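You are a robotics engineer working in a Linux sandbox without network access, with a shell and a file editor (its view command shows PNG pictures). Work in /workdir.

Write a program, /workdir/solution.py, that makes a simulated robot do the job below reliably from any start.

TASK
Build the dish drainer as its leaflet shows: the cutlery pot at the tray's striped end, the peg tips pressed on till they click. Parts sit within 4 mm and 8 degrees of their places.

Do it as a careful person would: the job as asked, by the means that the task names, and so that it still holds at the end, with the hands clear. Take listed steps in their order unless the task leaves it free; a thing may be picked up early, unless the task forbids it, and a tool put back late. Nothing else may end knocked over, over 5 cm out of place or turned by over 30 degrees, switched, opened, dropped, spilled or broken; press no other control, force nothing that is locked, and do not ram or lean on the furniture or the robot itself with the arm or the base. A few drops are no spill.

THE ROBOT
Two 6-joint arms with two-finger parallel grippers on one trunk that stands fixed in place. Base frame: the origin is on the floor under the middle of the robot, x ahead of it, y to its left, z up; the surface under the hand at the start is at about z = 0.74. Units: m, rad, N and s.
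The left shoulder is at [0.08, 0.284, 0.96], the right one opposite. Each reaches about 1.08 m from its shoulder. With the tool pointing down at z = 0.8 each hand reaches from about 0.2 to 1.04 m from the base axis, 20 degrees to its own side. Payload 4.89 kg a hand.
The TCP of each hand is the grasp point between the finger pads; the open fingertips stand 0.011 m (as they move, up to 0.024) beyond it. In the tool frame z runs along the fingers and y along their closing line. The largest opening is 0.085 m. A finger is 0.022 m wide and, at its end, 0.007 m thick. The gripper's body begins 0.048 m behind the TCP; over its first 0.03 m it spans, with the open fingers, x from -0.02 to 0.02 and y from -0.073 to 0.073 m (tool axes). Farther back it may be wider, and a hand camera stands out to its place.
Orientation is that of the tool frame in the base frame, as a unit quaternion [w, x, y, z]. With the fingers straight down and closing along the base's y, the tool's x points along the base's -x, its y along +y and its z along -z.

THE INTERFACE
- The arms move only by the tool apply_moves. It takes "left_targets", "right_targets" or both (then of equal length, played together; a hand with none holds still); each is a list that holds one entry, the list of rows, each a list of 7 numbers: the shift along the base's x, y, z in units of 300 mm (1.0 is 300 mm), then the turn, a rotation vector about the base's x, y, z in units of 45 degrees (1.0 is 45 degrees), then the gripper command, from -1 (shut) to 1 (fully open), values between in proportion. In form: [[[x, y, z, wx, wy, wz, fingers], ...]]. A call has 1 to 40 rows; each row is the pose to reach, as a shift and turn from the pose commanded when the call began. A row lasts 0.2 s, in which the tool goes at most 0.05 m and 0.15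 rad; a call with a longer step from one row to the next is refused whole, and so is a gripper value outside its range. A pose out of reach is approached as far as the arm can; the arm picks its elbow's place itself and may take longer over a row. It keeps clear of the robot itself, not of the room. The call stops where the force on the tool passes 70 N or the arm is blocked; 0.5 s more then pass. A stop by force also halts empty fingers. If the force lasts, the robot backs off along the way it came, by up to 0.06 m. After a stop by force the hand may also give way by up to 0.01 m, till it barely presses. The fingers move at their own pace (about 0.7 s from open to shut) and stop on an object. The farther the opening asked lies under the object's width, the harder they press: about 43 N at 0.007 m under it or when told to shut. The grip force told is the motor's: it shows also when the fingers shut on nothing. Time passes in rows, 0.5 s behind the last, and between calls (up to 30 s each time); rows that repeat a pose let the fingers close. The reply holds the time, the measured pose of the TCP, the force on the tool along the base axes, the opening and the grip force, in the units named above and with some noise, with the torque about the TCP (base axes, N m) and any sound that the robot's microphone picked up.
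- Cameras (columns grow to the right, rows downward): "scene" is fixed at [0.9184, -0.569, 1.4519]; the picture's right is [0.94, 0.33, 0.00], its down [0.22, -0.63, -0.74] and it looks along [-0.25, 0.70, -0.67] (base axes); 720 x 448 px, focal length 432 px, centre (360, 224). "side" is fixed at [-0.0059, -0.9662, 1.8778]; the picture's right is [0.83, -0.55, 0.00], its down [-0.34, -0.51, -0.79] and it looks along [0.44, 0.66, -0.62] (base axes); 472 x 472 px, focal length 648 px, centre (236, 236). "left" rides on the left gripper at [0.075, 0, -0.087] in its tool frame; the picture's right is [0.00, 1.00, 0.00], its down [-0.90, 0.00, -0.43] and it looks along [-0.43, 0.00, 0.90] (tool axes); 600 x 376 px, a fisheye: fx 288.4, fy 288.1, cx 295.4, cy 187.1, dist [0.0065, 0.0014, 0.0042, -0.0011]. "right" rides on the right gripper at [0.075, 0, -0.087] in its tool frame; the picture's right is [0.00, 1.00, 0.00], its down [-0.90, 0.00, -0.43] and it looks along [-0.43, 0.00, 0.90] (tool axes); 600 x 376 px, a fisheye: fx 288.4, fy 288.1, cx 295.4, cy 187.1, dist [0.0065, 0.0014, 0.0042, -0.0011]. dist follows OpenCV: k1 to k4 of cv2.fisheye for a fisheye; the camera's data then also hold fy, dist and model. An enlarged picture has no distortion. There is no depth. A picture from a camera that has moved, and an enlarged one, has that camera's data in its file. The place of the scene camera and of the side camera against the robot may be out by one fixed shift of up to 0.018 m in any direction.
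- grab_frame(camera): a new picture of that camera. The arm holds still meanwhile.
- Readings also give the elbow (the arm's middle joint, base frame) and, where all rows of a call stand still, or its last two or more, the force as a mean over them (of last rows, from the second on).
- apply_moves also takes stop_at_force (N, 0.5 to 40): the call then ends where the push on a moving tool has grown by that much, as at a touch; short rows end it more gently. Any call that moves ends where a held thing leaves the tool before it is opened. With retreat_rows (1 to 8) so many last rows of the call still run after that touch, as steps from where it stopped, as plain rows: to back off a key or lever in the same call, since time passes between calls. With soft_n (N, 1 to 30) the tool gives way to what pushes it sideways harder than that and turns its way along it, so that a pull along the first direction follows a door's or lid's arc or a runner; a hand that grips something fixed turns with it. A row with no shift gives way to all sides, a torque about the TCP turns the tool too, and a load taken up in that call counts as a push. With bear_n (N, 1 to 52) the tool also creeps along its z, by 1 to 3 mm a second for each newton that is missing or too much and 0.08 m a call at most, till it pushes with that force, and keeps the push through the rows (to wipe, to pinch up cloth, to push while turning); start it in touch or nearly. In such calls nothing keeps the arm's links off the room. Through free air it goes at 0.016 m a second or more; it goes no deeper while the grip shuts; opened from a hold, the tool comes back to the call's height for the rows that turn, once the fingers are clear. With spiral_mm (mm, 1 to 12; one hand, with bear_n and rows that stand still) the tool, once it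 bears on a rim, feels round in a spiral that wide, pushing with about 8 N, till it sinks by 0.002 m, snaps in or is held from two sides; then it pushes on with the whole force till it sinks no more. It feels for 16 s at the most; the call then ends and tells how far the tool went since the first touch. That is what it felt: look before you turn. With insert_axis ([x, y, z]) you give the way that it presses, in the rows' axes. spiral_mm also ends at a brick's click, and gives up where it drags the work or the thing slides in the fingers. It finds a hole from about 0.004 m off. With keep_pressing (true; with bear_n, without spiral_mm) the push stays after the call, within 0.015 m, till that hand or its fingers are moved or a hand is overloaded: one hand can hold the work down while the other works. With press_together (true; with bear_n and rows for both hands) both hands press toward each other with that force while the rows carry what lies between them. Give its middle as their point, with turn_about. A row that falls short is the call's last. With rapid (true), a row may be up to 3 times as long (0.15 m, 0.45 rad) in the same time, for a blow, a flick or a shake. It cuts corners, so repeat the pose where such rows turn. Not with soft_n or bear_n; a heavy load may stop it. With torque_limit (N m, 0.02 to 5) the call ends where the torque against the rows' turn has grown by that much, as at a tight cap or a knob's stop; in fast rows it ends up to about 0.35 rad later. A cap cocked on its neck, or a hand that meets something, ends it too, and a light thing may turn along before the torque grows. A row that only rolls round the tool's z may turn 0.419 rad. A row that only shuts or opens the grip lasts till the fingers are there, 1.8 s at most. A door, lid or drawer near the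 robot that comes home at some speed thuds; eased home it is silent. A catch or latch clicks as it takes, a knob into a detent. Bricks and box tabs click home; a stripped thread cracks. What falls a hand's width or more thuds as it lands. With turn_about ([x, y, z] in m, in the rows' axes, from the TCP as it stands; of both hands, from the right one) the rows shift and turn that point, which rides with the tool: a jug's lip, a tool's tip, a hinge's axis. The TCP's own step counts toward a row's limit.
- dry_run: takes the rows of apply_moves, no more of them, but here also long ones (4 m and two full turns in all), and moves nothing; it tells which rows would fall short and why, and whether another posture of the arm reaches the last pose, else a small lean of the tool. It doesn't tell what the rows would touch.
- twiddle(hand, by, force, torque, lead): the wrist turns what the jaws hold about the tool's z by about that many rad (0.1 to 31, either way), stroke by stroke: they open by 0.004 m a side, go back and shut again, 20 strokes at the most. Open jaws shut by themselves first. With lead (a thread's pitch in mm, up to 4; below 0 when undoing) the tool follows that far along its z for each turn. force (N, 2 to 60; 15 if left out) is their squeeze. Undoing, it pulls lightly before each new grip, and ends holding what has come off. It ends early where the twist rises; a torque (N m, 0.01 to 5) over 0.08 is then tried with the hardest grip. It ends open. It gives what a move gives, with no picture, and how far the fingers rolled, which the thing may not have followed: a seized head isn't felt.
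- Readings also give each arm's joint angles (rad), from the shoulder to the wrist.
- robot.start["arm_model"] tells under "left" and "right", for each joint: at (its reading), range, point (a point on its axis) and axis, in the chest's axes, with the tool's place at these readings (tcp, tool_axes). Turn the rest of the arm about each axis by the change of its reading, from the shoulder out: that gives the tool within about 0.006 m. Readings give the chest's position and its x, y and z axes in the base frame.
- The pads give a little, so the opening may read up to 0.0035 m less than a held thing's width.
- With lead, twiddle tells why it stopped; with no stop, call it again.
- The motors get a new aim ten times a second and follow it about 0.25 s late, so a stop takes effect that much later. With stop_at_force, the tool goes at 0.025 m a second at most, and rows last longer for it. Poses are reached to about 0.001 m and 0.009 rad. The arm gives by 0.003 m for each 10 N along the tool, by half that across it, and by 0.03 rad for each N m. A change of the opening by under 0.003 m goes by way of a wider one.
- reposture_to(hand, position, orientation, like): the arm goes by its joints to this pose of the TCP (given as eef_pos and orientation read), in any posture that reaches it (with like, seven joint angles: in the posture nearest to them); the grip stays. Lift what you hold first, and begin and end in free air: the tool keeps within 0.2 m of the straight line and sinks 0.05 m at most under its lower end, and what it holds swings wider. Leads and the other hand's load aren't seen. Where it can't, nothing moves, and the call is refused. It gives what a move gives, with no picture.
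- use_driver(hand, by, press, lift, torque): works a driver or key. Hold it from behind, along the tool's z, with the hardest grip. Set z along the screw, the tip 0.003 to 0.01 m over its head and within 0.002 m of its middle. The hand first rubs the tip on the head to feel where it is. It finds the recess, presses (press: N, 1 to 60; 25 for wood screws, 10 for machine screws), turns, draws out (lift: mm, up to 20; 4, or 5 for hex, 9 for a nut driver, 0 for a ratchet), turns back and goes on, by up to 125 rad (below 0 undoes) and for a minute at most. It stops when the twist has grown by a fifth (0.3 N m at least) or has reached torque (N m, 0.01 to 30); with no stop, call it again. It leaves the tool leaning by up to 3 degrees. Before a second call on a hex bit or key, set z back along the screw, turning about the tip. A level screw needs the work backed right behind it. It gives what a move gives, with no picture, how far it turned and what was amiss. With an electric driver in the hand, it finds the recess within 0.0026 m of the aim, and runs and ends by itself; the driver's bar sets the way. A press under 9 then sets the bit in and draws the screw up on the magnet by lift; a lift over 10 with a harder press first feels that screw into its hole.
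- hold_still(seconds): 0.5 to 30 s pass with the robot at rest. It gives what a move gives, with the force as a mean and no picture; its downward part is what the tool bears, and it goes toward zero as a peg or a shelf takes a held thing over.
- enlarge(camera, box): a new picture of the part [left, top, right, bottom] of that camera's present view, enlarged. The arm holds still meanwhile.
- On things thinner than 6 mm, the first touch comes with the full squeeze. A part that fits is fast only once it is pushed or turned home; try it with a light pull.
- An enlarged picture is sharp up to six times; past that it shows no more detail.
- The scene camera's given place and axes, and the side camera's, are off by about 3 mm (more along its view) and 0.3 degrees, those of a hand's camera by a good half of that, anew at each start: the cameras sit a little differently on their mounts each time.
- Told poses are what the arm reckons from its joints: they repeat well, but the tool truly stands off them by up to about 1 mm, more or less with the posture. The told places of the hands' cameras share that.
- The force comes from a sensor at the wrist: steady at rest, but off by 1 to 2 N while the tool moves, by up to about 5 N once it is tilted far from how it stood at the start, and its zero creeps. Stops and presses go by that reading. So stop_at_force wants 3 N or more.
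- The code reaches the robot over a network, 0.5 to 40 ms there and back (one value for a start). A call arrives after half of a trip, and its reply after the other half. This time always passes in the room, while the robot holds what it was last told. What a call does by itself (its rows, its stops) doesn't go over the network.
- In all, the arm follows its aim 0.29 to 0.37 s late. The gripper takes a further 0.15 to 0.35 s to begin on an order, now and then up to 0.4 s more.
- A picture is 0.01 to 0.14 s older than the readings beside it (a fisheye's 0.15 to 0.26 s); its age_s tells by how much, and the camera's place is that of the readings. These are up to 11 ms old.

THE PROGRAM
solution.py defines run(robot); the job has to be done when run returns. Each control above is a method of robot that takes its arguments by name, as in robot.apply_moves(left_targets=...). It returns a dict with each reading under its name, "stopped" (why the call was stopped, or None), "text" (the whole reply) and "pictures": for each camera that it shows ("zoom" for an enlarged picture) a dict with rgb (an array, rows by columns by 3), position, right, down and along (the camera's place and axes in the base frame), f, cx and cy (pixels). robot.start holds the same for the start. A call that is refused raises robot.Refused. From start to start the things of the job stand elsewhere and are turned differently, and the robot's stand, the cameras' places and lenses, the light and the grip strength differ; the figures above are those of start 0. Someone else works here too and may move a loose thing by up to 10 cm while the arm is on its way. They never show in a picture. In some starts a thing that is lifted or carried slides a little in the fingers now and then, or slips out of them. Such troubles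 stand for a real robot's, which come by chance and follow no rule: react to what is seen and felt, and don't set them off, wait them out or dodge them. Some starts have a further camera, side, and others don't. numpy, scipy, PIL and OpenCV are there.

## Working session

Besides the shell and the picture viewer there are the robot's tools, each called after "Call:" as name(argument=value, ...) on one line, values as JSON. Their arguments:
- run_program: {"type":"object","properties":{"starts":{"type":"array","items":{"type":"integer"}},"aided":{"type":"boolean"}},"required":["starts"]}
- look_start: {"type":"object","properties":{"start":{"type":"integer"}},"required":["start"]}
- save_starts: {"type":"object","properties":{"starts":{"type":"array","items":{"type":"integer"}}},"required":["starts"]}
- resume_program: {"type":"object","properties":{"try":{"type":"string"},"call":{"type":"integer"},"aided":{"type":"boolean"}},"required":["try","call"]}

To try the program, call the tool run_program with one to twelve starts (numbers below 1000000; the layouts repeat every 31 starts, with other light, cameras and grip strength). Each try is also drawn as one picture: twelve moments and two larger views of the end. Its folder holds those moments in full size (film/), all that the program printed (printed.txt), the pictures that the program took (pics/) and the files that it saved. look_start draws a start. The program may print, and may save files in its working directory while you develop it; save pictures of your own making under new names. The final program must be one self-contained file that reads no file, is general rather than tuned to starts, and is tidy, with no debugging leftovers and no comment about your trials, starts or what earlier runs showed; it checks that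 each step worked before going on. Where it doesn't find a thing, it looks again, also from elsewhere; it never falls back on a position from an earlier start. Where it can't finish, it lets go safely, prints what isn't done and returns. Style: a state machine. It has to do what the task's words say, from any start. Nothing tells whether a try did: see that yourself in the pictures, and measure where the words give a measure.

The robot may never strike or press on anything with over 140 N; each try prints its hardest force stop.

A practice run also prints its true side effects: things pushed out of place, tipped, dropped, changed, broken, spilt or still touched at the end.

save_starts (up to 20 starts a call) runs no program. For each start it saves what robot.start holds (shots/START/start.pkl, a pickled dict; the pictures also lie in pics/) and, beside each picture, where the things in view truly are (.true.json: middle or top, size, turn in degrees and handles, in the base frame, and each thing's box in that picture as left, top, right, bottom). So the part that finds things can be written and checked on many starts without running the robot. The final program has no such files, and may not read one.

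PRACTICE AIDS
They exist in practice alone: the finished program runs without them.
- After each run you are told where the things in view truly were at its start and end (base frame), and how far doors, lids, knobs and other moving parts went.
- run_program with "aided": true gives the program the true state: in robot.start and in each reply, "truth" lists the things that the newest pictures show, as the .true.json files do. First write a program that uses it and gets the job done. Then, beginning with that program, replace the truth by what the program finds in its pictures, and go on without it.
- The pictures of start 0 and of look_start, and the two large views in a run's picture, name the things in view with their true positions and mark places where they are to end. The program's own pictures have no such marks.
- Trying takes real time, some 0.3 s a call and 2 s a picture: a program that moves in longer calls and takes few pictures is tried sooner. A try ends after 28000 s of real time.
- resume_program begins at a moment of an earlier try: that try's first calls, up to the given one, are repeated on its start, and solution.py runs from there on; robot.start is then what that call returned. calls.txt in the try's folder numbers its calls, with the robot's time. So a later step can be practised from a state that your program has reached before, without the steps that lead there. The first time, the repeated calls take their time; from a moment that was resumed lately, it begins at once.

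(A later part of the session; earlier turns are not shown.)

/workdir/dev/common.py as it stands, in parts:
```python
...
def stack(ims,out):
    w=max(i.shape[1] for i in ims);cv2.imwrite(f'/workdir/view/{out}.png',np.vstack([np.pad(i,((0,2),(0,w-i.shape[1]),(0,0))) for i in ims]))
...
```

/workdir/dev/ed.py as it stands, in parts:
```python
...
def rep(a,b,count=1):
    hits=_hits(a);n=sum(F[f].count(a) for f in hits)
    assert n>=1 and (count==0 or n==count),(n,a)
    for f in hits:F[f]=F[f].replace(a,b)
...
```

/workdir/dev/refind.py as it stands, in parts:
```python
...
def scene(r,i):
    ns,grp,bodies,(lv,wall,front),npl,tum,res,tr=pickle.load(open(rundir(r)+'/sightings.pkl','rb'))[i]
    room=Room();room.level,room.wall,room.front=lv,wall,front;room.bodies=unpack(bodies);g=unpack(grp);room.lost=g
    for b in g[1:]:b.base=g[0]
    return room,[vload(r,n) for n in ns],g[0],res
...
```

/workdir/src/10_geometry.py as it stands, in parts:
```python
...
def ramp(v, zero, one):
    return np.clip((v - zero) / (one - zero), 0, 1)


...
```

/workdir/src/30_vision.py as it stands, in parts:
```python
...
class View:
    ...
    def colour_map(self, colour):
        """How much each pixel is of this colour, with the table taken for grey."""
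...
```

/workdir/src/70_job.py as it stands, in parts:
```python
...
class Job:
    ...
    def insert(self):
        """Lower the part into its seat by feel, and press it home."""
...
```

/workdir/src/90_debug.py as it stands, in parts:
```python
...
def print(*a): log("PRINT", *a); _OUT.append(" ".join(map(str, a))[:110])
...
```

```bash
cd /workdir && cat src/70_job.py
```

```text
# ------------------------------------------------------------------------------------- the job

PARKING = np.array([0.42, 0.28, 1.36])
ELSEWHERE = np.array([(0, 0, 0), (-0.5, -1, 0), (0.5, 1, 0), (-1, 0.5, 0), (1, -0.5, 0)])
LOOKOUTS = np.array([(-0.06, -0.08, 0.22), (0.06, 0, 0.22), (-0.06, 0.08, 0.22)])
PATIENCE = 20


class Seat:
    """Where a part belongs, and from how high above that it is guided.

    A mate names the seat of a support, a point of that support, and the part's point that meets it.
    The releases are the heights from which the part slides home by itself.
    """

    def __init__(self, shape, entry, *mates, after=(), releases=(0,)):
        self.shape, self.entry, self.part = shape, entry * MM, None
        self.supports = [seat for seat, _, _ in mates]
        self.theirs, self.own = (np.array([mate[i] for mate in mates]) * MM for i in (1, 2))
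        self.before = self.supports + list(after)
        self.releases = np.array(releases) * MM
        self.tries = self.misses = 0

    @property
    def points(self):
        return np.array([apply(seat.part.frame if seat.part else seat.frame, point)
                         for seat, point in zip(self.supports, self.theirs)])

    @property
    def frame(self):
        points = self.points
        theirs, own = points[-1] - points[0], self.own[-1] - self.own[0]
        turn = np.arctan2(theirs[1], theirs[0]) - np.arctan2(own[1], own[0])
        return pose(points.mean(0), turn * Z) @ pose(-self.own.mean(0))

    @property
    def goals(self):
        return shifted(self.frame, np.outer(self.releases, Z))

    def holds(self, part):
        """Whether a part sits here, well within what the job allows."""
        frame, axes = self.frame, [2] if self.shape.round else [0, 2]
        off = part.centre - apply(frame, self.shape.centre)
        turn = min(max(angle(frame[:3, i], (part.frame @ flip)[:3, i]) for i in axes) for flip in self.shape.flips)
        return norm(off[:2]) < 2.5 * MM and abs(off[2]) < 3 * MM and turn < 5 * DEG


def leaflet_steps(tray):
    """The seats of all parts, in the leaflet's order."""
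    base, sides = Seat(TRAY, 0), (-1, 1)
    base.part = tray
    bearers = [Seat(BEARER, 10, *((base, (BEARER_AT * end, 75 * side, TRAY_FLOOR), (75 * side, 0, 0))
                                  for side in sides)) for end in sides]
    rails = [Seat(RAIL, 16, *((bearer, (RAIL_AT * side, 0, 28), (BEARER_AT * end, 0, 16))
                              for end, bearer in zip(sides, bearers))) for side in sides]
    long_pegs, short_pegs = ([Seat(peg, HOLE_DEPTH, (rail, (x, 0, RAIL_HEIGHT), (0, 0, HOLE_DEPTH)))
                              for x in holes for rail in rails]
                             for peg, holes in ((LONG_PEG, [LONG_HOLE]), (SHORT_PEG, SHORT_HOLES)))
    proud = 125 - HOLE_DEPTH
    pot = Seat(POT, proud, *((peg, (0, 0, 125), (POT_HOLE, RAIL_AT * side, proud))
                             for side, peg in zip(sides, long_pegs)))
    tips = [Seat(TIP, TIP_DEPTH, (peg, (0, 0, 125), (0, 0, TIP_DEPTH)), after=[pot]) for peg in long_pegs]
    divider = Seat(DIVIDER, 85 - POT_FLOOR, *((pot, (25 * side, 0, 85), (25 * side, 0, 85 - POT_FLOOR))
                                              for side in sides), releases=(0, 12, 24))
    return [*bearers, *rails, *long_pegs, pot, *tips, divider, *short_pegs]


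class Job:
    """The state machine: each state is a method that returns the next state, or None at the end.

    get_ready > survey > choose > approach > grasp > carry > insert > check > choose ... > inspect
    > withdraw > report is the plain way. A state whose check fails raises a Setback, which leads
    to recover, or to withdraw once a seat has had too many tries.
    """

    def __init__(self, robot):
        self.robot, self.room = robot, Room()
        self.left, self.right = Hand(robot, "left", 1), Hand(robot, "right", -1)
        self.tray, block = Body(TRAY, np.eye(4)), Body(BLOCK, np.eye(4))
        self.room.lost = [self.tray, block, *(Body(shape, socket, block) for shape, socket in SOCKETS),
                          *(Body(shape, np.eye(4)) for shape in (POT, RAIL, RAIL, BEARER, BEARER, TIP, TIP))]
        self.seats = leaflet_steps(self.tray)
        self.hand, self.seat = self.left, self.seats[0]
        self.part = self.plan = self.errand = self.origin = self.release = None
        self.sighted = []
        self.setbacks = self.searches = 0

    def run(self):
        state = self.get_ready
        while state:
            try:
                state = state()
            except (Setback, self.robot.Refused) as trouble:
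                print("Setback in %s: %s." % (state.__name__, trouble))
                self.setbacks += 1
                self.seat.tries += 1
                state = (self.recover if self.seat.tries < PATIENCE else
                         self.withdraw if self.seat.tries < PATIENCE + 4 else self.report)

    # ---- moving and looking

    @property
    def elsewhere(self):
        """A level direction that changes with each setback, so that no look is just repeated."""
        return ELSEWHERE[self.setbacks % len(ELSEWHERE)]

    @property
    def empty_seats(self):
        return [seat for seat in self.seats if not seat.part or seat.part in self.room.lost]

    @property
    def ready_seats(self):
        empty = self.empty_seats
        return [seat for seat in empty if seat.tries < PATIENCE and not any(other in empty for other in seat.before)]

    @property
    def top_seats(self):
        """The filled seats on whose parts nothing is built yet."""
        filled = [seat for seat in self.seats if seat.part]
        return [seat for seat in filled if not any(seat in other.supports for other in filled)]

    @property
    def missing(self):
        return next(body for body in self.room.lost if not body.base)

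    def hands_for(self, shape):
        return (self.left, self.right) if shape in (TRAY, BEARER, RAIL) else (self.right, self.left)

    def use(self, hand):
        """Make this the working hand, with the other one parked."""
        if self.hand is not hand:
            self.park()
        self.hand = hand

    def park(self):
        self.travel(downward(PARKING * (1, self.hand.side, 1)))

    def travel(self, goal):
        self.hand.follow(*self.room.route(self.hand, goal))

    def look_over_table(self):
        """Views of the whole table, each half of it by its own hand."""
        views = []
        for hand in (self.right, self.left):
            self.use(hand)
            hand.opening = WIDE_OPEN
            for x, pitch in ((0.35, 0), (0.58, 0), (0.8, 15 * DEG)):
                place = (x, 0.26, self.room.level + 0.34) + 0.1 * self.elsewhere
                self.travel(downward(place * (1, hand.side, 1), pitch))
                views.append(hand.view())
        return views

    def look_round(self, point, closely=None):
        """Views of a place from three sides: whole ones, or enlarged round some points."""
        if not self.hand.load:
            self.use(self.left if point[1] > 0.3 else self.right if point[1] < -0.1 else self.hand)
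        hand, views = self.hand, []
        for offset in LOOKOUTS + 0.03 * self.elsewhere:
            self.travel(self.room.lookout(hand, point, offset))
            if hand.opening < WIDE_OPEN and not hand.load:
                hand.open_to(WIDE_OPEN)
            views.append(hand.view(closely))
        return views

    def lose(self, body):
        """Give a body up for lost, and break off the present step."""
        self.room.lose(body)
        raise Setback("the %s is not where it should be" % body.shape.name)

    def locate(self, bodies, points):
        """Look at bodies, closely round the points, and bring their frames up to date."""
        room, views = self.room, [self.hand.view(), self.hand.view(points)]
        base = bodies[0].base or bodies[0]
        steady = [base] + [rider for rider in room.group(base)[1:] if not rider.shape.round and rider is not self.part]
        for group in [steady] + [[body] for body in bodies if body is not base]:
            found = track(room, views, group, room.leeway(group[0]), group[0].frame if group[0].base else None)
            if found:
                room.move(group[0], found.motion)
            elif group[0] in (base, self.part) or gone(room, views, group[0]):
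                self.lose(group[0])
        if not self.hand.load:
            self.review(views[:1], [body for body in room.bodies if body is not base and not body.base])

    def review(self, views, bodies):
        """Make sure that none of these things has gone from its place."""
        for body in bodies:
            if body.shape is not LEAFLET and gone(self.room, views, body):
                self.lose(body)

    def locate_load(self):
        """See how the part sits in the fingers, where it may have slid or swung. Tell whether it shows."""
        room, hand, part = self.room, self.hand, self.part
        pads, views = hand.tool @ pose(0.015 * Z), [hand.view(part.skin)]
        found = track(room, views, [part], IN_HAND, pads)
        if not found:
            turns = [*np.outer(span(90 * DEG, 5 * DEG), Y), *np.outer(span(30 * DEG, 6 * DEG), X)]
            starts = [pads @ pose(slide * Z, turn) @ inv(pads) for slide in (-7 * MM, 0, 7 * MM, 14 * MM) for turn in turns]
            views.append(hand.view())
            found = best_fit(views, [part], starts, SWUNG, room.bodies, axes=pads, reaches=FAR_TO_NEAR)
            if not beyond_doubt(views, [part], found.motion, room.bodies):
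                return False
        room.move(part, found.motion)
        hand.carries(part)
        return True

    def take_hold(self):
        hand, plan = self.hand, self.plan
        hand.follow(plan.pick @ pose(-0.03 * Z))
        if not hand.feel_to(plan.pick, 8) and hand.height_over(plan.pick) > 3 * MM:
            raise Setback("the fingers met something at the %s" % self.part.shape.name)
        hand.open_to(0)
        allowed = 4 * MM + 0.5 * plan.grip.width * (self.errand == self.set_aside)
        if hand.width < 0.8 * MM or abs(hand.width - plan.grip.width) > allowed:
            raise Setback("the fingers did not get the %s" % self.part.shape.name)

    def put_down(self, goal):
        """Set the load down gently on the table, in this frame if its hold allows, and let go of it."""
        room, hand, part = self.room, self.hand, self.part
        self.travel(shifted(goal, 0.03 * Z) @ inv(hand.hold))
        if self.locate_load() and not room.can_place(hand, goal, 0.03):
            goal = room.unloading(hand)
        self.travel(shifted(goal, 0.02 * Z) @ inv(hand.hold))
        hand.feel_to(shifted(goal, -0.012 * Z) @ inv(hand.hold), 4, step=2 * MM)
        hand.let_go(5 if abs(hand.tool[2, 1]) > 0.6 else FINGER_ROOM)
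        part.frame = part.shape.fallen(goal)
        room.lower_to_table(part)

    def errands(self):
        """What could be done next, the best first: each a plan, if there is one, and its state."""
        room, seat = self.room, self.seat
        hands, lift = self.hands_for(seat.shape), seat.entry + 0.03
        if seat.shape in (BEARER, LONG_PEG) and seat.tries < 5:
            places = [(self.hands_for(empty.shape)[0], empty.frame[:3, 3]) for empty in self.empty_seats]
            shift = room.tray_shift(room.group(self.tray), places)
            if shift is not None:
                yield room.plan(self.hands_for(TRAY), self.tray, [shifted(self.tray.frame, shift)]), self.draw_tray
        parts = [part for part in room.all(seat.shape) if part.base is not self.tray]
        parts.sort(key=lambda part: (part is not self.part, norm(part.centre[:2] - (0.3, 0))))
        for part in parts:
            yield room.plan(hands, part, seat.goals, lift=lift, limit=12 if part.shape.slender else 9), self.carry
            if room.leeway(part) is TUMBLED:
                break
        for part in parts:
            yield room.relay(hands, part, seat), self.set_aside
            yield room.plan(hands, part, seat.goals, lift=lift), self.carry
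            yield room.turn_over(hands, part), self.set_aside

    # ---- states

    def get_ready(self):
        """Raise both hands, and learn how their cameras sit on them."""
        for self.hand in (self.left, self.right):
            for offset in ELSEWHERE:
                self.travel(downward((PARKING + 0.08 * offset) * (1, self.hand.side, 1)))
                if self.hand.calibrate():
                    break
        return self.survey

    def survey(self):
        """Find the table's bounds and all things of the kit."""
        room, views = self.room, self.look_over_table()
        if room.front is None and not find_surroundings(room, views):
            raise Setback("the table's edges do not show")
        for body in [body for body in room.lost if not body.base]:
            frames = standing_frames(room, views, body.shape, room.places())
            for frame in sightings(room, views, body, frames, ON_TABLE)[:1]:
                room.regain(body, frame)
        if room.lost:
            raise Setback("the %s does not show" % self.missing.shape.name)
        room.level = np.median([body.frame[2, 3] for body in room.bodies if not body.base])
        return self.choose

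    def choose(self):
        """Decide how to fill the leaflet's next seat. Only a part that is out of reach is put off."""
        if not self.empty_seats:
            return self.inspect
        for self.seat in self.ready_seats:
            self.seat.tries += 1
            for plan, errand in self.errands():
                if plan:
                    self.plan, self.part, self.errand, self.origin = plan, plan.part, errand, None
                    return self.approach
            print("No hand can get at a %s." % self.seat.shape.name)
        return self.withdraw

    def approach(self):
        """Bring the open hand over the part, and see exactly where that lies."""
        plan, part, before = self.plan, self.part, self.part.frame
        self.use(plan.hand)
        self.hand.opening = plan.grip.opening
        self.travel(plan.pick @ pose(-STANDOFF * Z))
        self.locate([part], part.skin)
        self.plan = plan._replace(pick=part.frame @ inv(before) @ plan.pick)
        if norm((self.plan.pick - plan.pick)[:3, 3]) > 8 * MM or norm(turn_between(before, part.frame)) > 6 * DEG:
            return self.choose
        if part is self.tray:
            return self.draw_tray
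        return self.check if self.seat.holds(part) else self.grasp

    def draw_tray(self):
        """Slide the tray by its rim to where both hands reach all of it."""
        hand, tray = self.hand, self.tray
        self.take_hold()
        start = hand.tool
        hand.feel_to(shifted(start, (self.plan.goal - tray.frame)[:3, 3] * (1, 1, 0)), 15, step=0.02)
        self.room.move(tray, pose((hand.tool - start)[:3, 3] * (1, 1, 0)))
        hand.let_go()
        self.locate([tray], tray.skin)
        return self.choose

    def grasp(self):
        """Grip the part and lift it."""
        hand, part = self.hand, self.part
        self.take_hold()
        self.origin, part.frame = part.frame, hand.tool @ self.plan.hold
        part.base, hand.clicked = None, False
        hand.carries(part)
        hand.follow(shifted(hand.tool, 0.03 * Z), step=8 * MM)
        return self.errand

    def set_aside(self):
        """Lay the part down where it can be gripped better."""
        self.put_down(self.plan.goal)
        self.locate([self.part], self.part.skin)
        return self.choose

    def carry(self):
        """Take the part over its seat, and look closely at both."""
        room, hand, seat = self.room, self.hand, self.seat
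        marks = np.vstack([seat.points + way * 8 * MM for way in (X, Y, -X, -Y)])
        above = shifted(seat.frame, (seat.entry + 0.02) * Z + 0.03 * self.elsewhere)
        self.travel(room.viewpoint(hand, above @ inv(hand.hold), marks))
        if not self.locate_load():
            raise Setback("the %s does not show in the hand" % seat.shape.name)
        self.locate(list(dict.fromkeys(support.part for support in seat.supports)),
                    np.vstack([seat.points + way * 0.04 for way in (X, Y, -X, -Y, -Z)]))
        for self.release in seat.releases:
            if room.can_place(hand, shifted(seat.frame, self.release * Z), seat.entry - self.release + 0.02):
                return self.insert
        return self.unload

    def insert(self):
        """Lower the part into its seat by feel, and press it home."""
        hand, seat = self.hand, self.seat
        aim = 1.1 * MM * ELSEWHERE[max(0, seat.misses - 1) % len(ELSEWHERE)]
        mouth, home = (shifted(seat.frame, aim + height * Z) @ inv(hand.hold) for height in (seat.entry, self.release))
        hand.follow(shifted(mouth, 0.02 * Z), shifted(mouth, 5 * MM * Z), step=0.02)
        if not hand.feel_to(shifted(mouth, -6 * MM * Z), 7, step=1.5 * MM):
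            hand.press_down(10)
        if hand.height_over(mouth) < -4 * MM:
            hand.feel_to(shifted(home, -1 * MM * Z), 10, step=2 * MM if seat.entry < 0.03 else 4.5 * MM)
            if not self.release:
                hand.press_down(12 if seat.shape is TIP else 9)
        high = hand.height_over(home)
        if not (-5 * MM < high < min(seat.entry / 2, 7 * MM) or hand.clicked):
            seat.misses += 1
            hand.follow(shifted(mouth, 0.02 * Z), step=8 * MM)
            raise Setback("the %s stopped %+.0f mm from its seat" % (seat.shape.name, high / MM))
        hand.let_go()
        return self.check

    def check(self):
        """See that the part sits where it belongs."""
        seat, part = self.seat, self.part
        part.frame, part.base = seat.frame, self.tray
        self.locate([part], part.skin)
        if seat.shape is TIP and not self.hand.clicked:
            return self.press_tip
        if not seat.holds(part):
            raise Setback("the %s sits askew" % part.shape.name)
        seat.part, self.setbacks = part, 0
        return self.choose

    def press_tip(self):
        """Press harder on a tip that has not clicked, with the ends of the shut fingers."""
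        hand = self.hand
        touch = downward(apply(self.part.frame, TIP.size[2] * Z) + fingertip(0) * Z)
        hand.open_to(0)
        self.travel(shifted(touch, 0.01 * Z))
        hand.feel_to(shifted(touch, -6 * MM * Z), 5, step=1.5 * MM)
        hand.press_down(35)
        hand.follow(shifted(touch, 0.035 * Z), step=0.02)
        hand.open_to(self.plan.grip.opening)
        if not hand.clicked:
            print("A tip was pressed on hard, but no click was heard.")
        hand.clicked = True
        return self.check

    def inspect(self):
        """Look over the whole drainer once more."""
        self.review(self.look_round(self.tray.centre), [seat.part for seat in self.top_seats])
        return self.withdraw

    def recover(self):
        """After a setback, see what the hand still holds, and get it clear if it is empty."""
        hand = self.hand
        if not self.plan:
            return self.get_ready if self.room.front is None else self.survey
        if hand.dropped:
            self.room.lose(hand.load)
            self.room.lower_to_table(hand.load)
        if self.part.base is self.tray and not any(seat.part is self.part for seat in self.seats):
            self.part.base = None
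        if hand.dropped or not hand.load:
            hand.let_go()
        return self.resume

    def resume(self):
        """Decide where to take up the job again."""
        if not self.hand.load:
            return self.search if self.room.lost else self.choose
        if self.searches or self.setbacks % 7 == 0 or not (self.room.lost or self.seat in self.ready_seats):
            return self.unload
        return self.search if self.room.lost else self.errand

    def unload(self):
        """Put down a part that cannot go to its seat for now, or not as it is held."""
        self.put_down(self.room.unloading(self.hand))
        self.locate([self.part], self.part.skin)
        return self.resume

    def search(self):
        """Look for a missing thing: round where it was and all over the table, by turns."""
        room, body = self.room, self.missing
        self.searches += 1
        if self.searches % 2:
            views, places = self.look_round(body.centre), room.places(body.centre)
        else:
            views, places = self.look_over_table(), room.places()
        guesses = [body.frame] + ([self.seat.frame, self.origin] if body is self.part and self.origin is not None else [])
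        guesses = [frame for frame in guesses if not gone(room, views, Body(body.shape, frame))]
        if len(body.shape.rests) > 1:
            frames = lying_frames(room, views, body.shape, places) + propped_frames(room, views, body.shape, places)
            seen = sightings(room, views, body, frames, TUMBLED)
        else:
            seen = sightings(room, views, body, standing_frames(room, views, body.shape, places), ON_TABLE)
        self.sighted = seen[:1] + guesses + seen[1:12]
        return self.confirm

    def confirm(self):
        """Look closely at the likeliest sighting of the missing thing."""
        room, body = self.room, self.missing
        if not self.sighted:
            raise Setback("the %s does not show" % body.shape.name)
        first = Body(body.shape, self.sighted[0])
        alike = [norm(apply(frame, body.shape.centre) - first.centre) < 0.03 for frame in self.sighted]
        starts = [frame @ inv(body.frame) for frame, same in zip(self.sighted, alike) if same]
        self.sighted = [frame for frame, same in zip(self.sighted, alike) if not same]
        views, group = self.look_round(first.centre, first.skin), room.group(body)
        found = best_fit(views, group, starts, room.leeway(first), room.bodies, reaches=FAR_TO_NEAR)
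        if not beyond_doubt(views, group, found.motion, room.bodies):
            return self.confirm
        room.regain(body, found.motion @ body.frame)
        self.searches = 0
        for seat in self.seats:
            if seat.part is body:
                stays = seat.holds(body) or seat not in self.top_seats
                seat.part, body.base = (body, self.tray) if stays else (None, None)
        return self.resume

    def withdraw(self):
        """Put down what is held, and take the hands clear."""
        hand = self.hand
        if hand.load and not hand.dropped:
            self.put_down(self.room.unloading(hand))
        if not hand.opening:
            hand.let_go()
        self.park()
        return self.report

    def report(self):
        """Say what is not done, if anything."""
        undone = [seat.shape.name for seat in self.empty_seats]
        print("Not done, still to be fitted: %s." % ", ".join(undone) if undone else "The drainer is built.")


def run(robot):
    Job(robot).run()
```

```bash
cd /workdir && cat dev/refind.py dev/lib.py dev/ed.py; ls; ls -d */ | head -30; ls runs 2>/dev/null | tail -30
```

```text
# refind.py RUN:idx ... : replay a search with the propped finder
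import sys,time;sys.path.insert(0,'/workdir/dev')
from lib import *
def scene(r,i):
    ns,grp,bodies,(lv,wall,front),npl,tum,res,tr=pickle.load(open(rundir(r)+'/sightings.pkl','rb'))[i]
    room=Room();room.level,room.wall,room.front=lv,wall,front;room.bodies=unpack(bodies);g=unpack(grp);room.lost=g
    for b in g[1:]:b.base=g[0]
    return room,[vload(r,n) for n in ns],g[0],res
if __name__=='__main__':
  ims=[]
  for a in sys.argv[1:]:
    r,i=a.split(':');room,views,body,res=scene(r,int(i));t=time.time()
    pl=room.places(body.centre) if len(views)==3 else room.places()
    S=sightings(room,views,body,propped_frames(room,views,body.shape,pl),TUMBLED)
    print(a,body.shape.name,len(S),'%.0fs'%(time.time()-t),*['%s %.2f'%((Body(body.shape,f).centre*1000).round(),fit(views,[Body(body.shape,f)],TUMBLED,room.bodies,reaches=(2*MM,)).share) for f in S[:3]],flush=True)
    ims.append(overlay(views[1],[Body(body.shape,f) for f in S[:1]],room.bodies,1))
  stack([row(ims[i:i+3]) for i in range(0,len(ims),3)],'a')
import glob,sys
sys.path.insert(0,'/workdir/dev')
from common import load,truth,stack,row,ortho,ticks,plane
import pickle,json
for _f in sorted(glob.glob('/workdir/src/[0-8]*.py')):exec(compile(open(_f).read(),_f,'exec'))
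np.set_printoptions(precision=2,suppress=True,linewidth=170)
def overlay(view,bodies,others=(),scale=1):
    im=cv2.resize(view.lens['rgb'][:,:,::-1],None,fx=scale,fy=scale,interpolation=cv2.INTER_CUBIC if scale>=1 else cv2.INTER_AREA).copy()
    if not bodies:return im
    p,a,c=visible_edges(view,bodies,others)
    if not len(p):return im
    o,s=nearby_edges(view,p,a,c,1*MM);ok=((abs(o)<0.25*MM+view.pixel_size(p)[:,None])&(s>0.4)).any(1)
    for u,v,k in zip(*view.pixels(p),ok):cv2.circle(im,(int(((u+.5)*scale-.5)*16),int(((v+.5)*scale-.5)*16)),14,(255,0,0) if k else (0,0,255),-1,cv2.LINE_AA,4)
    return im
def resid(view,body,others=(),reach=1.5*MM):
    p,a,c=visible_edges(view,[body],others);o,s=nearby_edges(view,p,a,c,reach)
    b=(s*np.exp(-0.5*(o/(reach*.6))**2)).argmax(1);r=np.arange(len(p))
    return apply(inv(body.frame),p),rotate(inv(body.frame),c),o[r,b],s[r,b]
def true_bodies(things):
    out=[]
    for t in things:
        f=pose((*t['centre'][:2],t['foot_top_z'][0]),t['yaw']*DEG*Z);n=t['name']
        S={'enamel drainer tray':TRAY,'notched bearer':BEARER,'drilled rail':RAIL,'cutlery pot':POT,'peg tip':TIP,'short peg':SHORT_PEG,'long peg':LONG_PEG,'pot divider':DIVIDER}.get(n)
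        if S is None:continue
        if S is BEARER:f=f@pose(turn=np.pi/2*Z)
        if S is POT:f=f@pose((0.0165,0,0))
        if S is DIVIDER:out.append(Body(BLOCK,pose((t['centre'][0]-0.105,t['centre'][1],0.74))))
        out.append(Body(S,f))
    return out
def show(f):return f'{f[:3,3]*1000} rot {Rotation.from_matrix(f[:3,:3]).as_euler("ZYX")/DEG}'
SH={s.name:s for s in(TRAY,BEARER,RAIL,POT,TIP,DIVIDER,SHORT_PEG,LONG_PEG,BLOCK,LEAFLET)}
def rundir(r):return glob.glob(f'/workdir/runs/{r}')[0] if 'start' in r else sorted(glob.glob(f'/workdir/runs/*_start{r}'))[-1]
def vload(r,n):
    p,f,c=pickle.load(open(f'{rundir(r)}/v{n:03d}.pkl','rb'));p['rgb']=cv2.imdecode(p['rgb'],1);return View(p,f,c)
def unpack(l):return [Body(SH[n],f) for n,f in l]
def tracks(r):return pickle.load(open(rundir(r)+'/tracks.pkl','rb'))
def face(v,frame,o,ex,ey,hx,hy,res):
    xs=np.arange(-hx,hx+res/2,res);ys=np.arange(hy,-hy-res/2,-res);A,B=np.meshgrid(xs,ys)
    P=apply(frame,((np.array(o)+A.reshape(-1,1)*ex+B.reshape(-1,1)*ey)*MM));u,w=v.pixels(P)
    return ticks(cv2.remap(v.lens['rgb'],np.float32(u).reshape(A.shape),np.float32(w).reshape(A.shape),cv2.INTER_CUBIC)[:,:,::-1].copy(),hx*MM,hy*MM,res*MM,0.002,5)
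def tracked(r,i):
    t=tracks(r)[i];return vload(r,t[0][-1]),unpack(t[1])[0].moved(t[5][0])
# transactional edit helpers: nothing is written unless the whole script passes
import glob,atexit,sys
F={f:open(f).read() for f in sorted(glob.glob('/workdir/src/*.py'))};_bad=[]
_h=sys.excepthook
def _hook(*a):_bad.append(1);print('EDIT FAILED (nothing written):',str(a[1])[:300])
sys.excepthook=_hook
atexit.register(lambda:_bad or [open(f,'w').write(t) for f,t in F.items()])
def _hits(a):
    h=[f for f in F if a in F[f]];m=[f for f in h if 'debug' not in f];return m or h
def rep(a,b,count=1):
    hits=_hits(a);n=sum(F[f].count(a) for f in hits)
    assert n>=1 and (count==0 or n==count),(n,a)
    for f in hits:F[f]=F[f].replace(a,b)
def between(a,z,b):
    hits=_hits(a);assert len(hits)==1,(hits,a)
    t=F[hits[0]];assert t.count(a)==1,a;i=t.index(a);assert not z or z in t[i+len(a):],('end',z);j=t.index(z,i+len(a)) if z else len(t);F[hits[0]]=t[:i]+b+t[j:]
build.sh
dev
log.txt
pics
runs
shots
solution.py
src
start0
view
dev/
pics/
runs/
shots/
src/
start0/
view/
009_start14
009_start15
009_start17
009_start25
009_start3
009_start4
009_start5
009_start8
010_start13
010_start18
010_start19
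010_start20
010_start21
010_start22
010_start23
010_start24
010_start25
010_start26
010_start28
010_start3
011_start1
011_start10
011_start12
011_start14
011_start15
011_start17
011_start20
011_start21
011_start4
011_start5
```

```bash
cd /workdir && cat dev/sim.py dev/drops.py; diff <(cat dev/bak/src_010/30_vision.py) src/30_vision.py
```

```text
# offline planning check on true layouts (no robot, no pictures)
import sys,time;sys.path.insert(0,'/workdir/dev')
from lib import *
W=pickle.load(open('dev/walls.pkl','rb'))
class Fake:
    Refused=KeyError
    def __init__(s,st):s.start=st
    def grab_frame(s,camera):return s.start
def sim(s,perturb=None):
    st=pickle.load(open(f'shots/{s}/start.pkl','rb'));j=Job(Fake(st));R=j.room;B=true_bodies(truth(s));R.lost=[]
    blk=[b for b in B if b.shape is BLOCK][0]
    for b in B:
        if b.shape is TRAY:j.tray.frame=b.frame;b=j.tray
        if b.shape in(SHORT_PEG,LONG_PEG,DIVIDER):b.base=blk
        R.bodies.append(b)
    tip=R.all(TIP)[0];R.bodies.append(Body(TIP,shifted(tip.frame,(-0.05,-0.05,0))))
    R.wall,R.front,L=W[s]
    if s in(1,13):R.front={1:0.22,13:0.3}[s]
    if s in(1,6,20,23,28):L=pose((R.front+0.62,0.1,0.74))
    if s==8:R.front=0.33
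    R.bodies.append(Body(LEAFLET,L));o=[];t0=time.time()
    if perturb:perturb(R)
    def go(h,g):
        w=R.route(h,g);P=h.posture(np.array(w))
        if (P.stretch>0.812).any() or (abs(P.roll)>3.0).any():o.append('!reach')
        h.tool=g
        if h.load:h.load.frame=g@h.hold
    for h in(j.left,j.right):h.tool=downward(PARKING*(1,h.side,1))
    try:
      for it in range(30):
        if j.choose()!=j.approach:break
        p=j.plan;h=p.hand;part=j.part;tilt=angle(p.pick[:3,2],-Z)/DEG
        if part is j.tray:o.append('tray%s'%((p.goal-part.frame)[:2,3]*100).round())
        elif tilt>1 or (j.errand==j.set_aside) or p.cost>1.4:o.append('%s%s:%s%.0f°c%.0f'%('RELAY ' if (j.errand==j.set_aside) else '',part.shape.name[:4],h.name[0],tilt,p.cost))
        h.opening=h.width=p.grip.opening;go(h,p.pick@pose(-STANDOFF*Z));hold=p.hold
        if part is not j.tray:
            part.base=None;h.load,h.hold=part,hold;h.opening=0;h.width=p.grip.width;h.tool=shifted(p.pick,0.03*Z);go(h,shifted(p.goal,((0 if (j.errand==j.set_aside) else j.seat.entry)+0.025)*Z)@inv(hold));h.load=None
            if not (j.errand==j.set_aside):j.seat.part=part;part.base=j.tray
        R.move(part,(part.shape.fallen(p.goal) if j.errand==j.set_aside else p.goal)@inv(part.frame));h.tool=p.goal@inv(hold)@pose(-STANDOFF*Z)
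    except Setback as e:o.append('FAIL %s (%s)'%(e,j.part.shape.name))
    print(s,sum(bool(x.part) for x in j.seats),*o,'%.0fs'%(time.time()-t0),flush=True)
if __name__=='__main__':
    for s in eval(sys.argv[1]):sim(s)
# offline: planning coverage for parts that have fallen.  drops.py SEAT_INDEX N [seed]
import sys,time;sys.path.insert(0,'/workdir/dev')
from lib import *
from sim import Fake,W
def setup(s,k):
    st=pickle.load(open(f'shots/{s}/start.pkl','rb'));j=Job(Fake(st));R=j.room;B=true_bodies(truth(s));R.lost=[]
    blk=[b for b in B if b.shape is BLOCK][0]
    for b in B:
        if b.shape is TRAY:j.tray.frame=b.frame;b=j.tray
        if b.shape in(SHORT_PEG,LONG_PEG,DIVIDER):b.base=blk
        R.bodies.append(b)
    tip=R.all(TIP)[0];R.bodies.append(Body(TIP,shifted(tip.frame,(-0.05,-0.05,0))))
    R.wall,R.front,L=W[s]
    if s in(1,13):R.front={1:0.22,13:0.3}[s]
    if s in(1,6,20,23,28):L=pose((R.front+0.62,0.1,0.74))
    if s==8:R.front=0.33
    R.bodies.append(Body(LEAFLET,L))
    for h in(j.left,j.right):h.tool=downward(PARKING*(1,h.side,1))
    for i,seat in enumerate(j.seats[:k+1]):
        if i in(0,4):
            sh=R.tray_shift(R.group(j.tray),[(j.hands_for(e.shape)[0],e.frame[:3,3]) for e in j.empty_seats])
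            if sh is not None:R.move(j.tray,pose(sh))
        p=min((p for p in R.all(seat.shape) if p.base is not j.tray),key=lambda p:norm(p.centre[:2]-(0.3,0)))
        if i<k:p.frame=seat.frame;p.base=j.tray;seat.part=p
    j.seat=seat;j.part=p;seat.tries=5
    return j
def drop(j,rng):
    R=j.room;p=j.part;R.bodies.remove(p);a=p.centre;b=j.seat.frame[:3,3]
    while 1:
        at=a+rng.random()**1.5*(b-a)+rng.normal(size=3)*0.035;at[2]=R.level;ri=rng.integers(int(p.shape.slender),len(p.shape.rests))
        body=Body(p.shape,p.shape.set_down(p.shape.rests[ri]));m=settled(R.relief(),body,pose(at,rng.random()*2*np.pi*Z)[None])[0];n=body.moved(m)
        if n.skin[:,2].min()<R.level+0.05 and n.skin[:,1].max()<R.wall and not R.taken(n) and (m[2,2]>0.999 or p.shape not in(TIP,POT)):break
    p.frame=n.frame;p.base=None;R.bodies.append(p)
    return 'rest%d z%.0f tilt%.0f%s'%(ri,(n.skin[:,2].min()-R.level)/MM,angle(m[:3,2],Z)/DEG,' intray' if (abs(apply(inv(j.tray.frame),n.centre)[:2])<(.15,.095)).all() else '')
def play(j):
    R=j.room;o=[];part=j.part;seat=j.seat
    for it in range(6):
        try:r=j.choose()
        except Setback as e:r=None
        if r!=j.approach or j.part is not part:return False,o+['NOPLAN']
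        p=j.plan;o.append('%s:%s c%.0f'%(j.errand.__name__[:5],p.hand.name[0],p.cost))
        if j.errand==j.carry:return True,o
        part.frame=part.shape.fallen(p.goal) if j.errand==j.set_aside else p.goal
    return False,o+['LOOP']
if __name__=='__main__':
  for k in eval(sys.argv[1]):
    good=0;N=int(sys.argv[2]);t0=time.time()
    for n in range(N):
        rng=np.random.default_rng(1000*k+n);s=int(rng.integers(31));j=setup(s,k);d=drop(j,rng);ok,o=play(j);good+=ok
        if not ok or len(sys.argv)>3:print(' ',k,n,'L%d'%s,d,*o,flush=True)
    print(j.part.shape.name,good,'/',N,'%.0fs'%(time.time()-t0),flush=True)
62a63,64
>             brighter = cv2.morphologyEx(b, cv2.MORPH_TOPHAT, np.ones((int(0.45 * self.lens["f"]),) * 2, np.uint8))
>             white = ramp(chroma, 0.25, 0.15) * ramp(g, -0.1, 0.1) * ramp(brighter, 0.05, 0.15)
64c66
<                              teal=ramp(-red, 0.1, 0.22), white=ramp(chroma, 0.25, 0.15) * ramp(g, -0.1, 0.05))
---
>                              teal=ramp(-red, 0.1, 0.22), white=white)
193a196
> IN_SOCKET = looseness((0.5, 0.5, 0.2), (2.5, 2.5, 0.01))
194a198,199
> SWUNG = looseness((4, 1, 4), (3, 4, 0.5))
> BETWEEN_VIEWS = looseness((0.5, 0.5, 0.5), (0.01, 0.01, 0.01))
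```

```bash
cd /workdir && export OMP_NUM_THREADS=1 && cat > /tmp/w.py <<'E'
import sys;sys.path.insert(0,'/workdir/dev')
from refind import *
rows=[]
for a in ['1:12','21:11','12:11']:
    r,i=a.split(':');room,views,body,res=scene(r,int(i))
    rows.append(row([v.lens['rgb'][:,:,::-1] for v in views[:3]]))
    print(a,len(views))
stack(rows,'a')
E
python /tmp/w.py
```

```text
1:12 3
21:11 3
12:11 3
```

View /workdir/view/a.png

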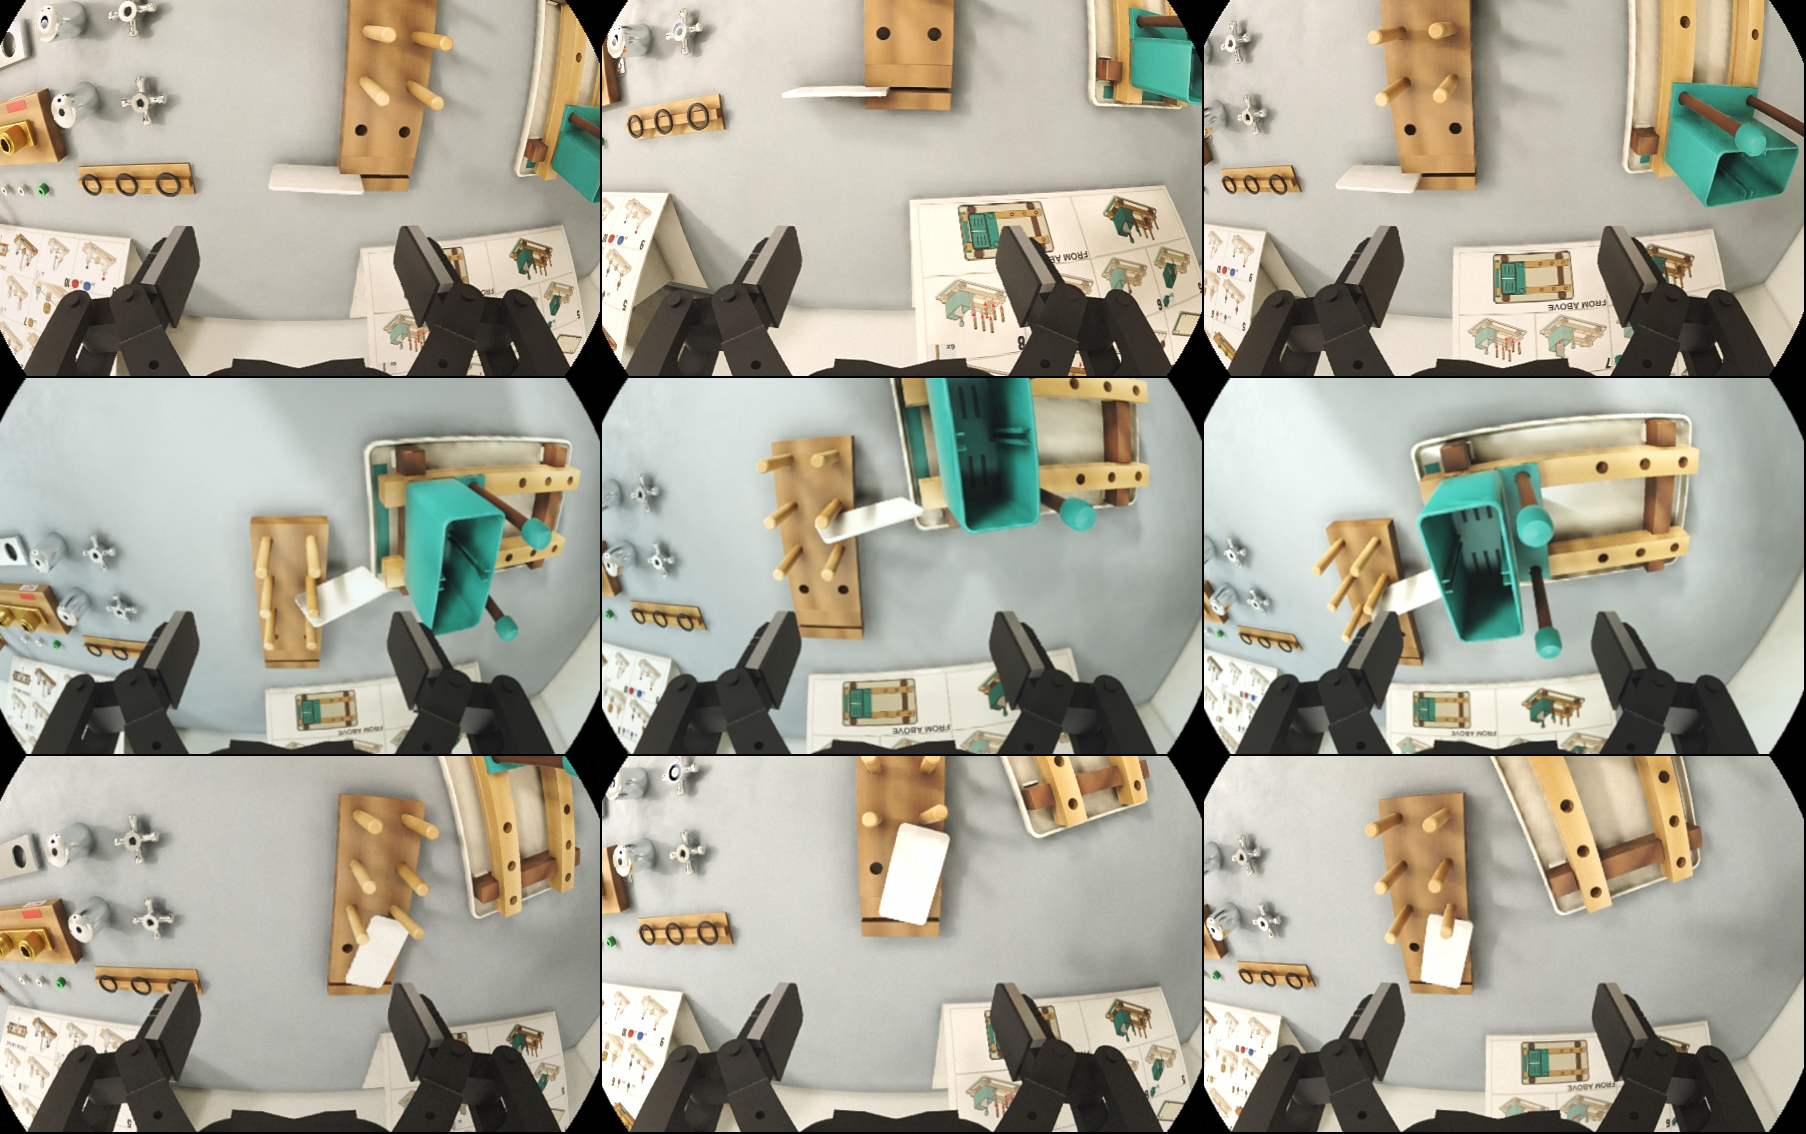

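```bash
cd /workdir && export OMP_NUM_THREADS=1 && cd dev && python - <<'E'
from ed import *
rep('''            brighter = cv2.morphologyEx(b, cv2.MORPH_TOPHAT, np.ones((int(0.45 * self.lens["f"]),) * 2, np.uint8))
            white = ramp(chroma, 0.25, 0.15) * ramp(g, -0.1, 0.1) * ramp(brighter, 0.05, 0.15)
''','')
rep('white=white)','white=ramp(chroma, 0.25, 0.15) * ramp(g, 0, 0.2))')
E
cd .. && cat > /tmp/w.py <<'E'
import sys;sys.path.insert(0,'/workdir/dev')
from refind import *
rows=[]
for a in ['1:12','21:11','12:11','10:11','20:16']:
    r,i=a.split(':');room,views,body,res=scene(r,int(i))
    rows.append(row([cv2.resize(np.uint8(np.dstack([v.colour_map('white')*255]*2+[v.rgb[...,0]*0.7])),None,fx=.7,fy=.7) for v in views[:3]]))
stack(rows,'a')
E
python /tmp/w.py
```

```text
(no output)
```

View /workdir/view/a.png

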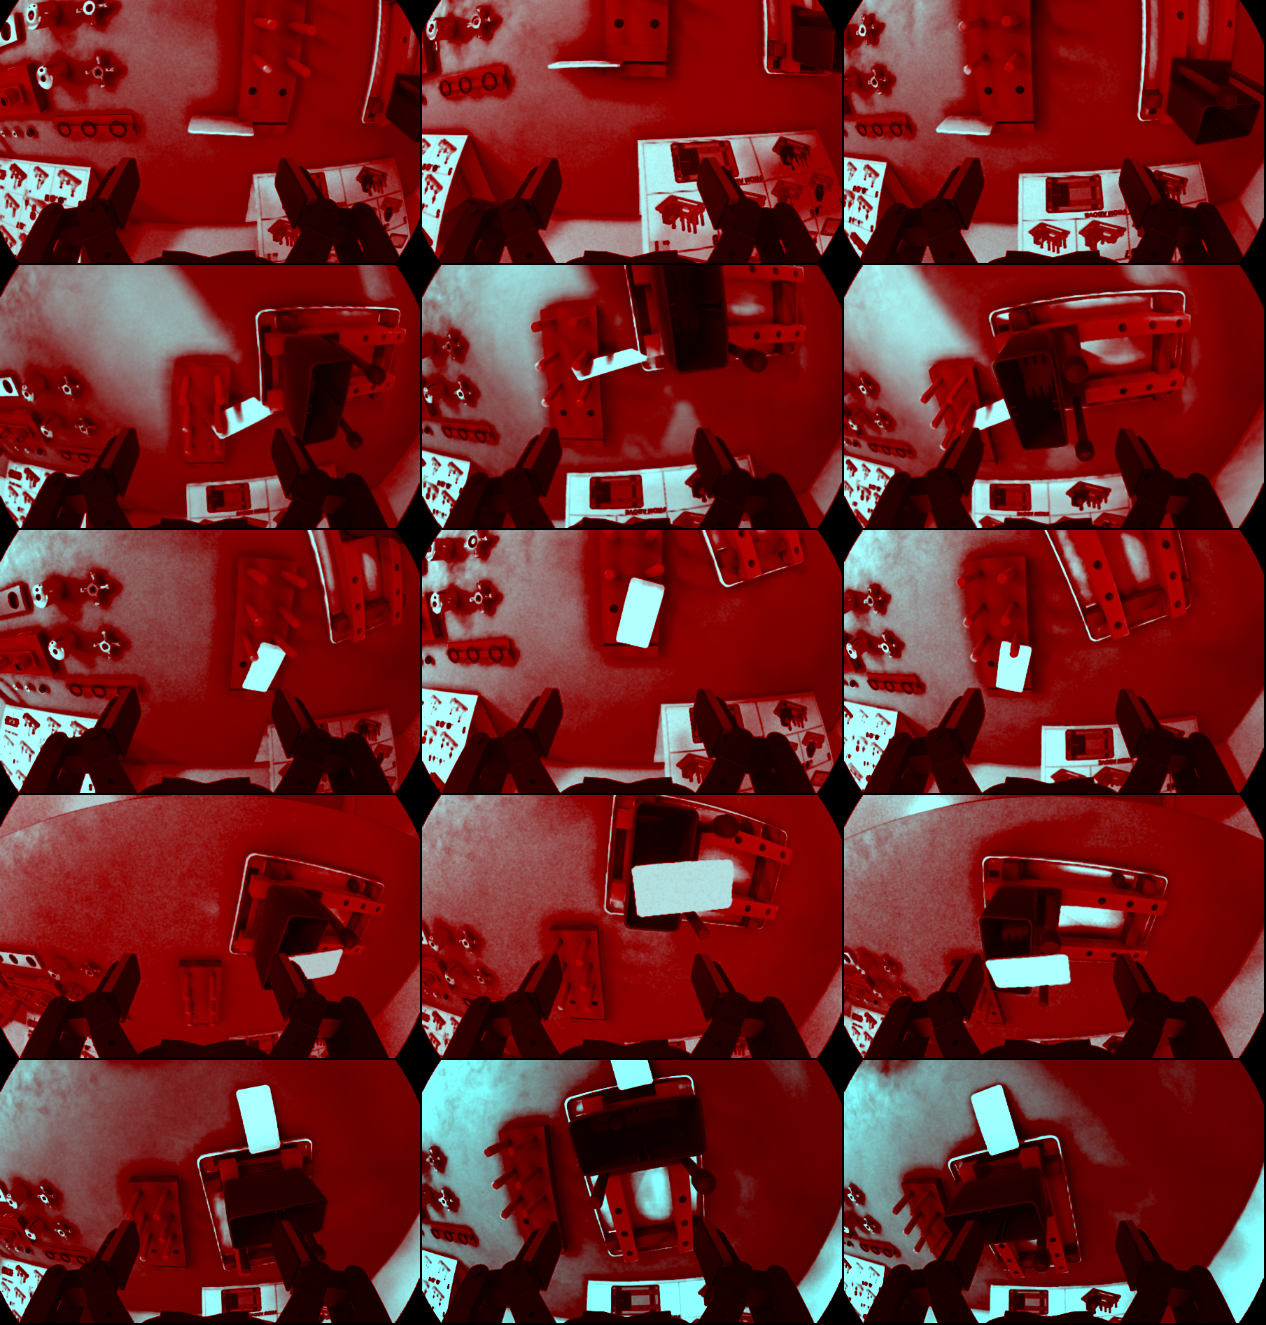

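```bash
cd /workdir && export OMP_NUM_THREADS=1 && time python dev/refind.py 1:12 21:11 12:11 10:11 20:16 20:10
```

```text
1:12 divider 4 6s [537.  62. 765.] 0.68 [572.  66. 766.] 0.66 [578.  65. 769.] 0.64
21:11 divider 4 5s [515. 109. 733.] 0.98 [515. 103. 745.] 0.89 [515.  98. 734.] 0.89
12:11 divider 6 4s [ 858. -169.  766.] 0.96 [ 858. -169.  766.] 0.96 [ 858. -169.  767.] 0.97
10:11 divider 7 5s [631. -36. 869.] 0.92 [631. -36. 869.] 0.92 [631. -36. 869.] 0.92
20:16 divider 6 4s [435. -16. 751.] 1.00 [435. -16. 750.] 1.00 [435. -16. 750.] 1.00
20:10 pot 0 6s
real	0m31.399s
user	0m30.802s
sys	0m0.580s
```

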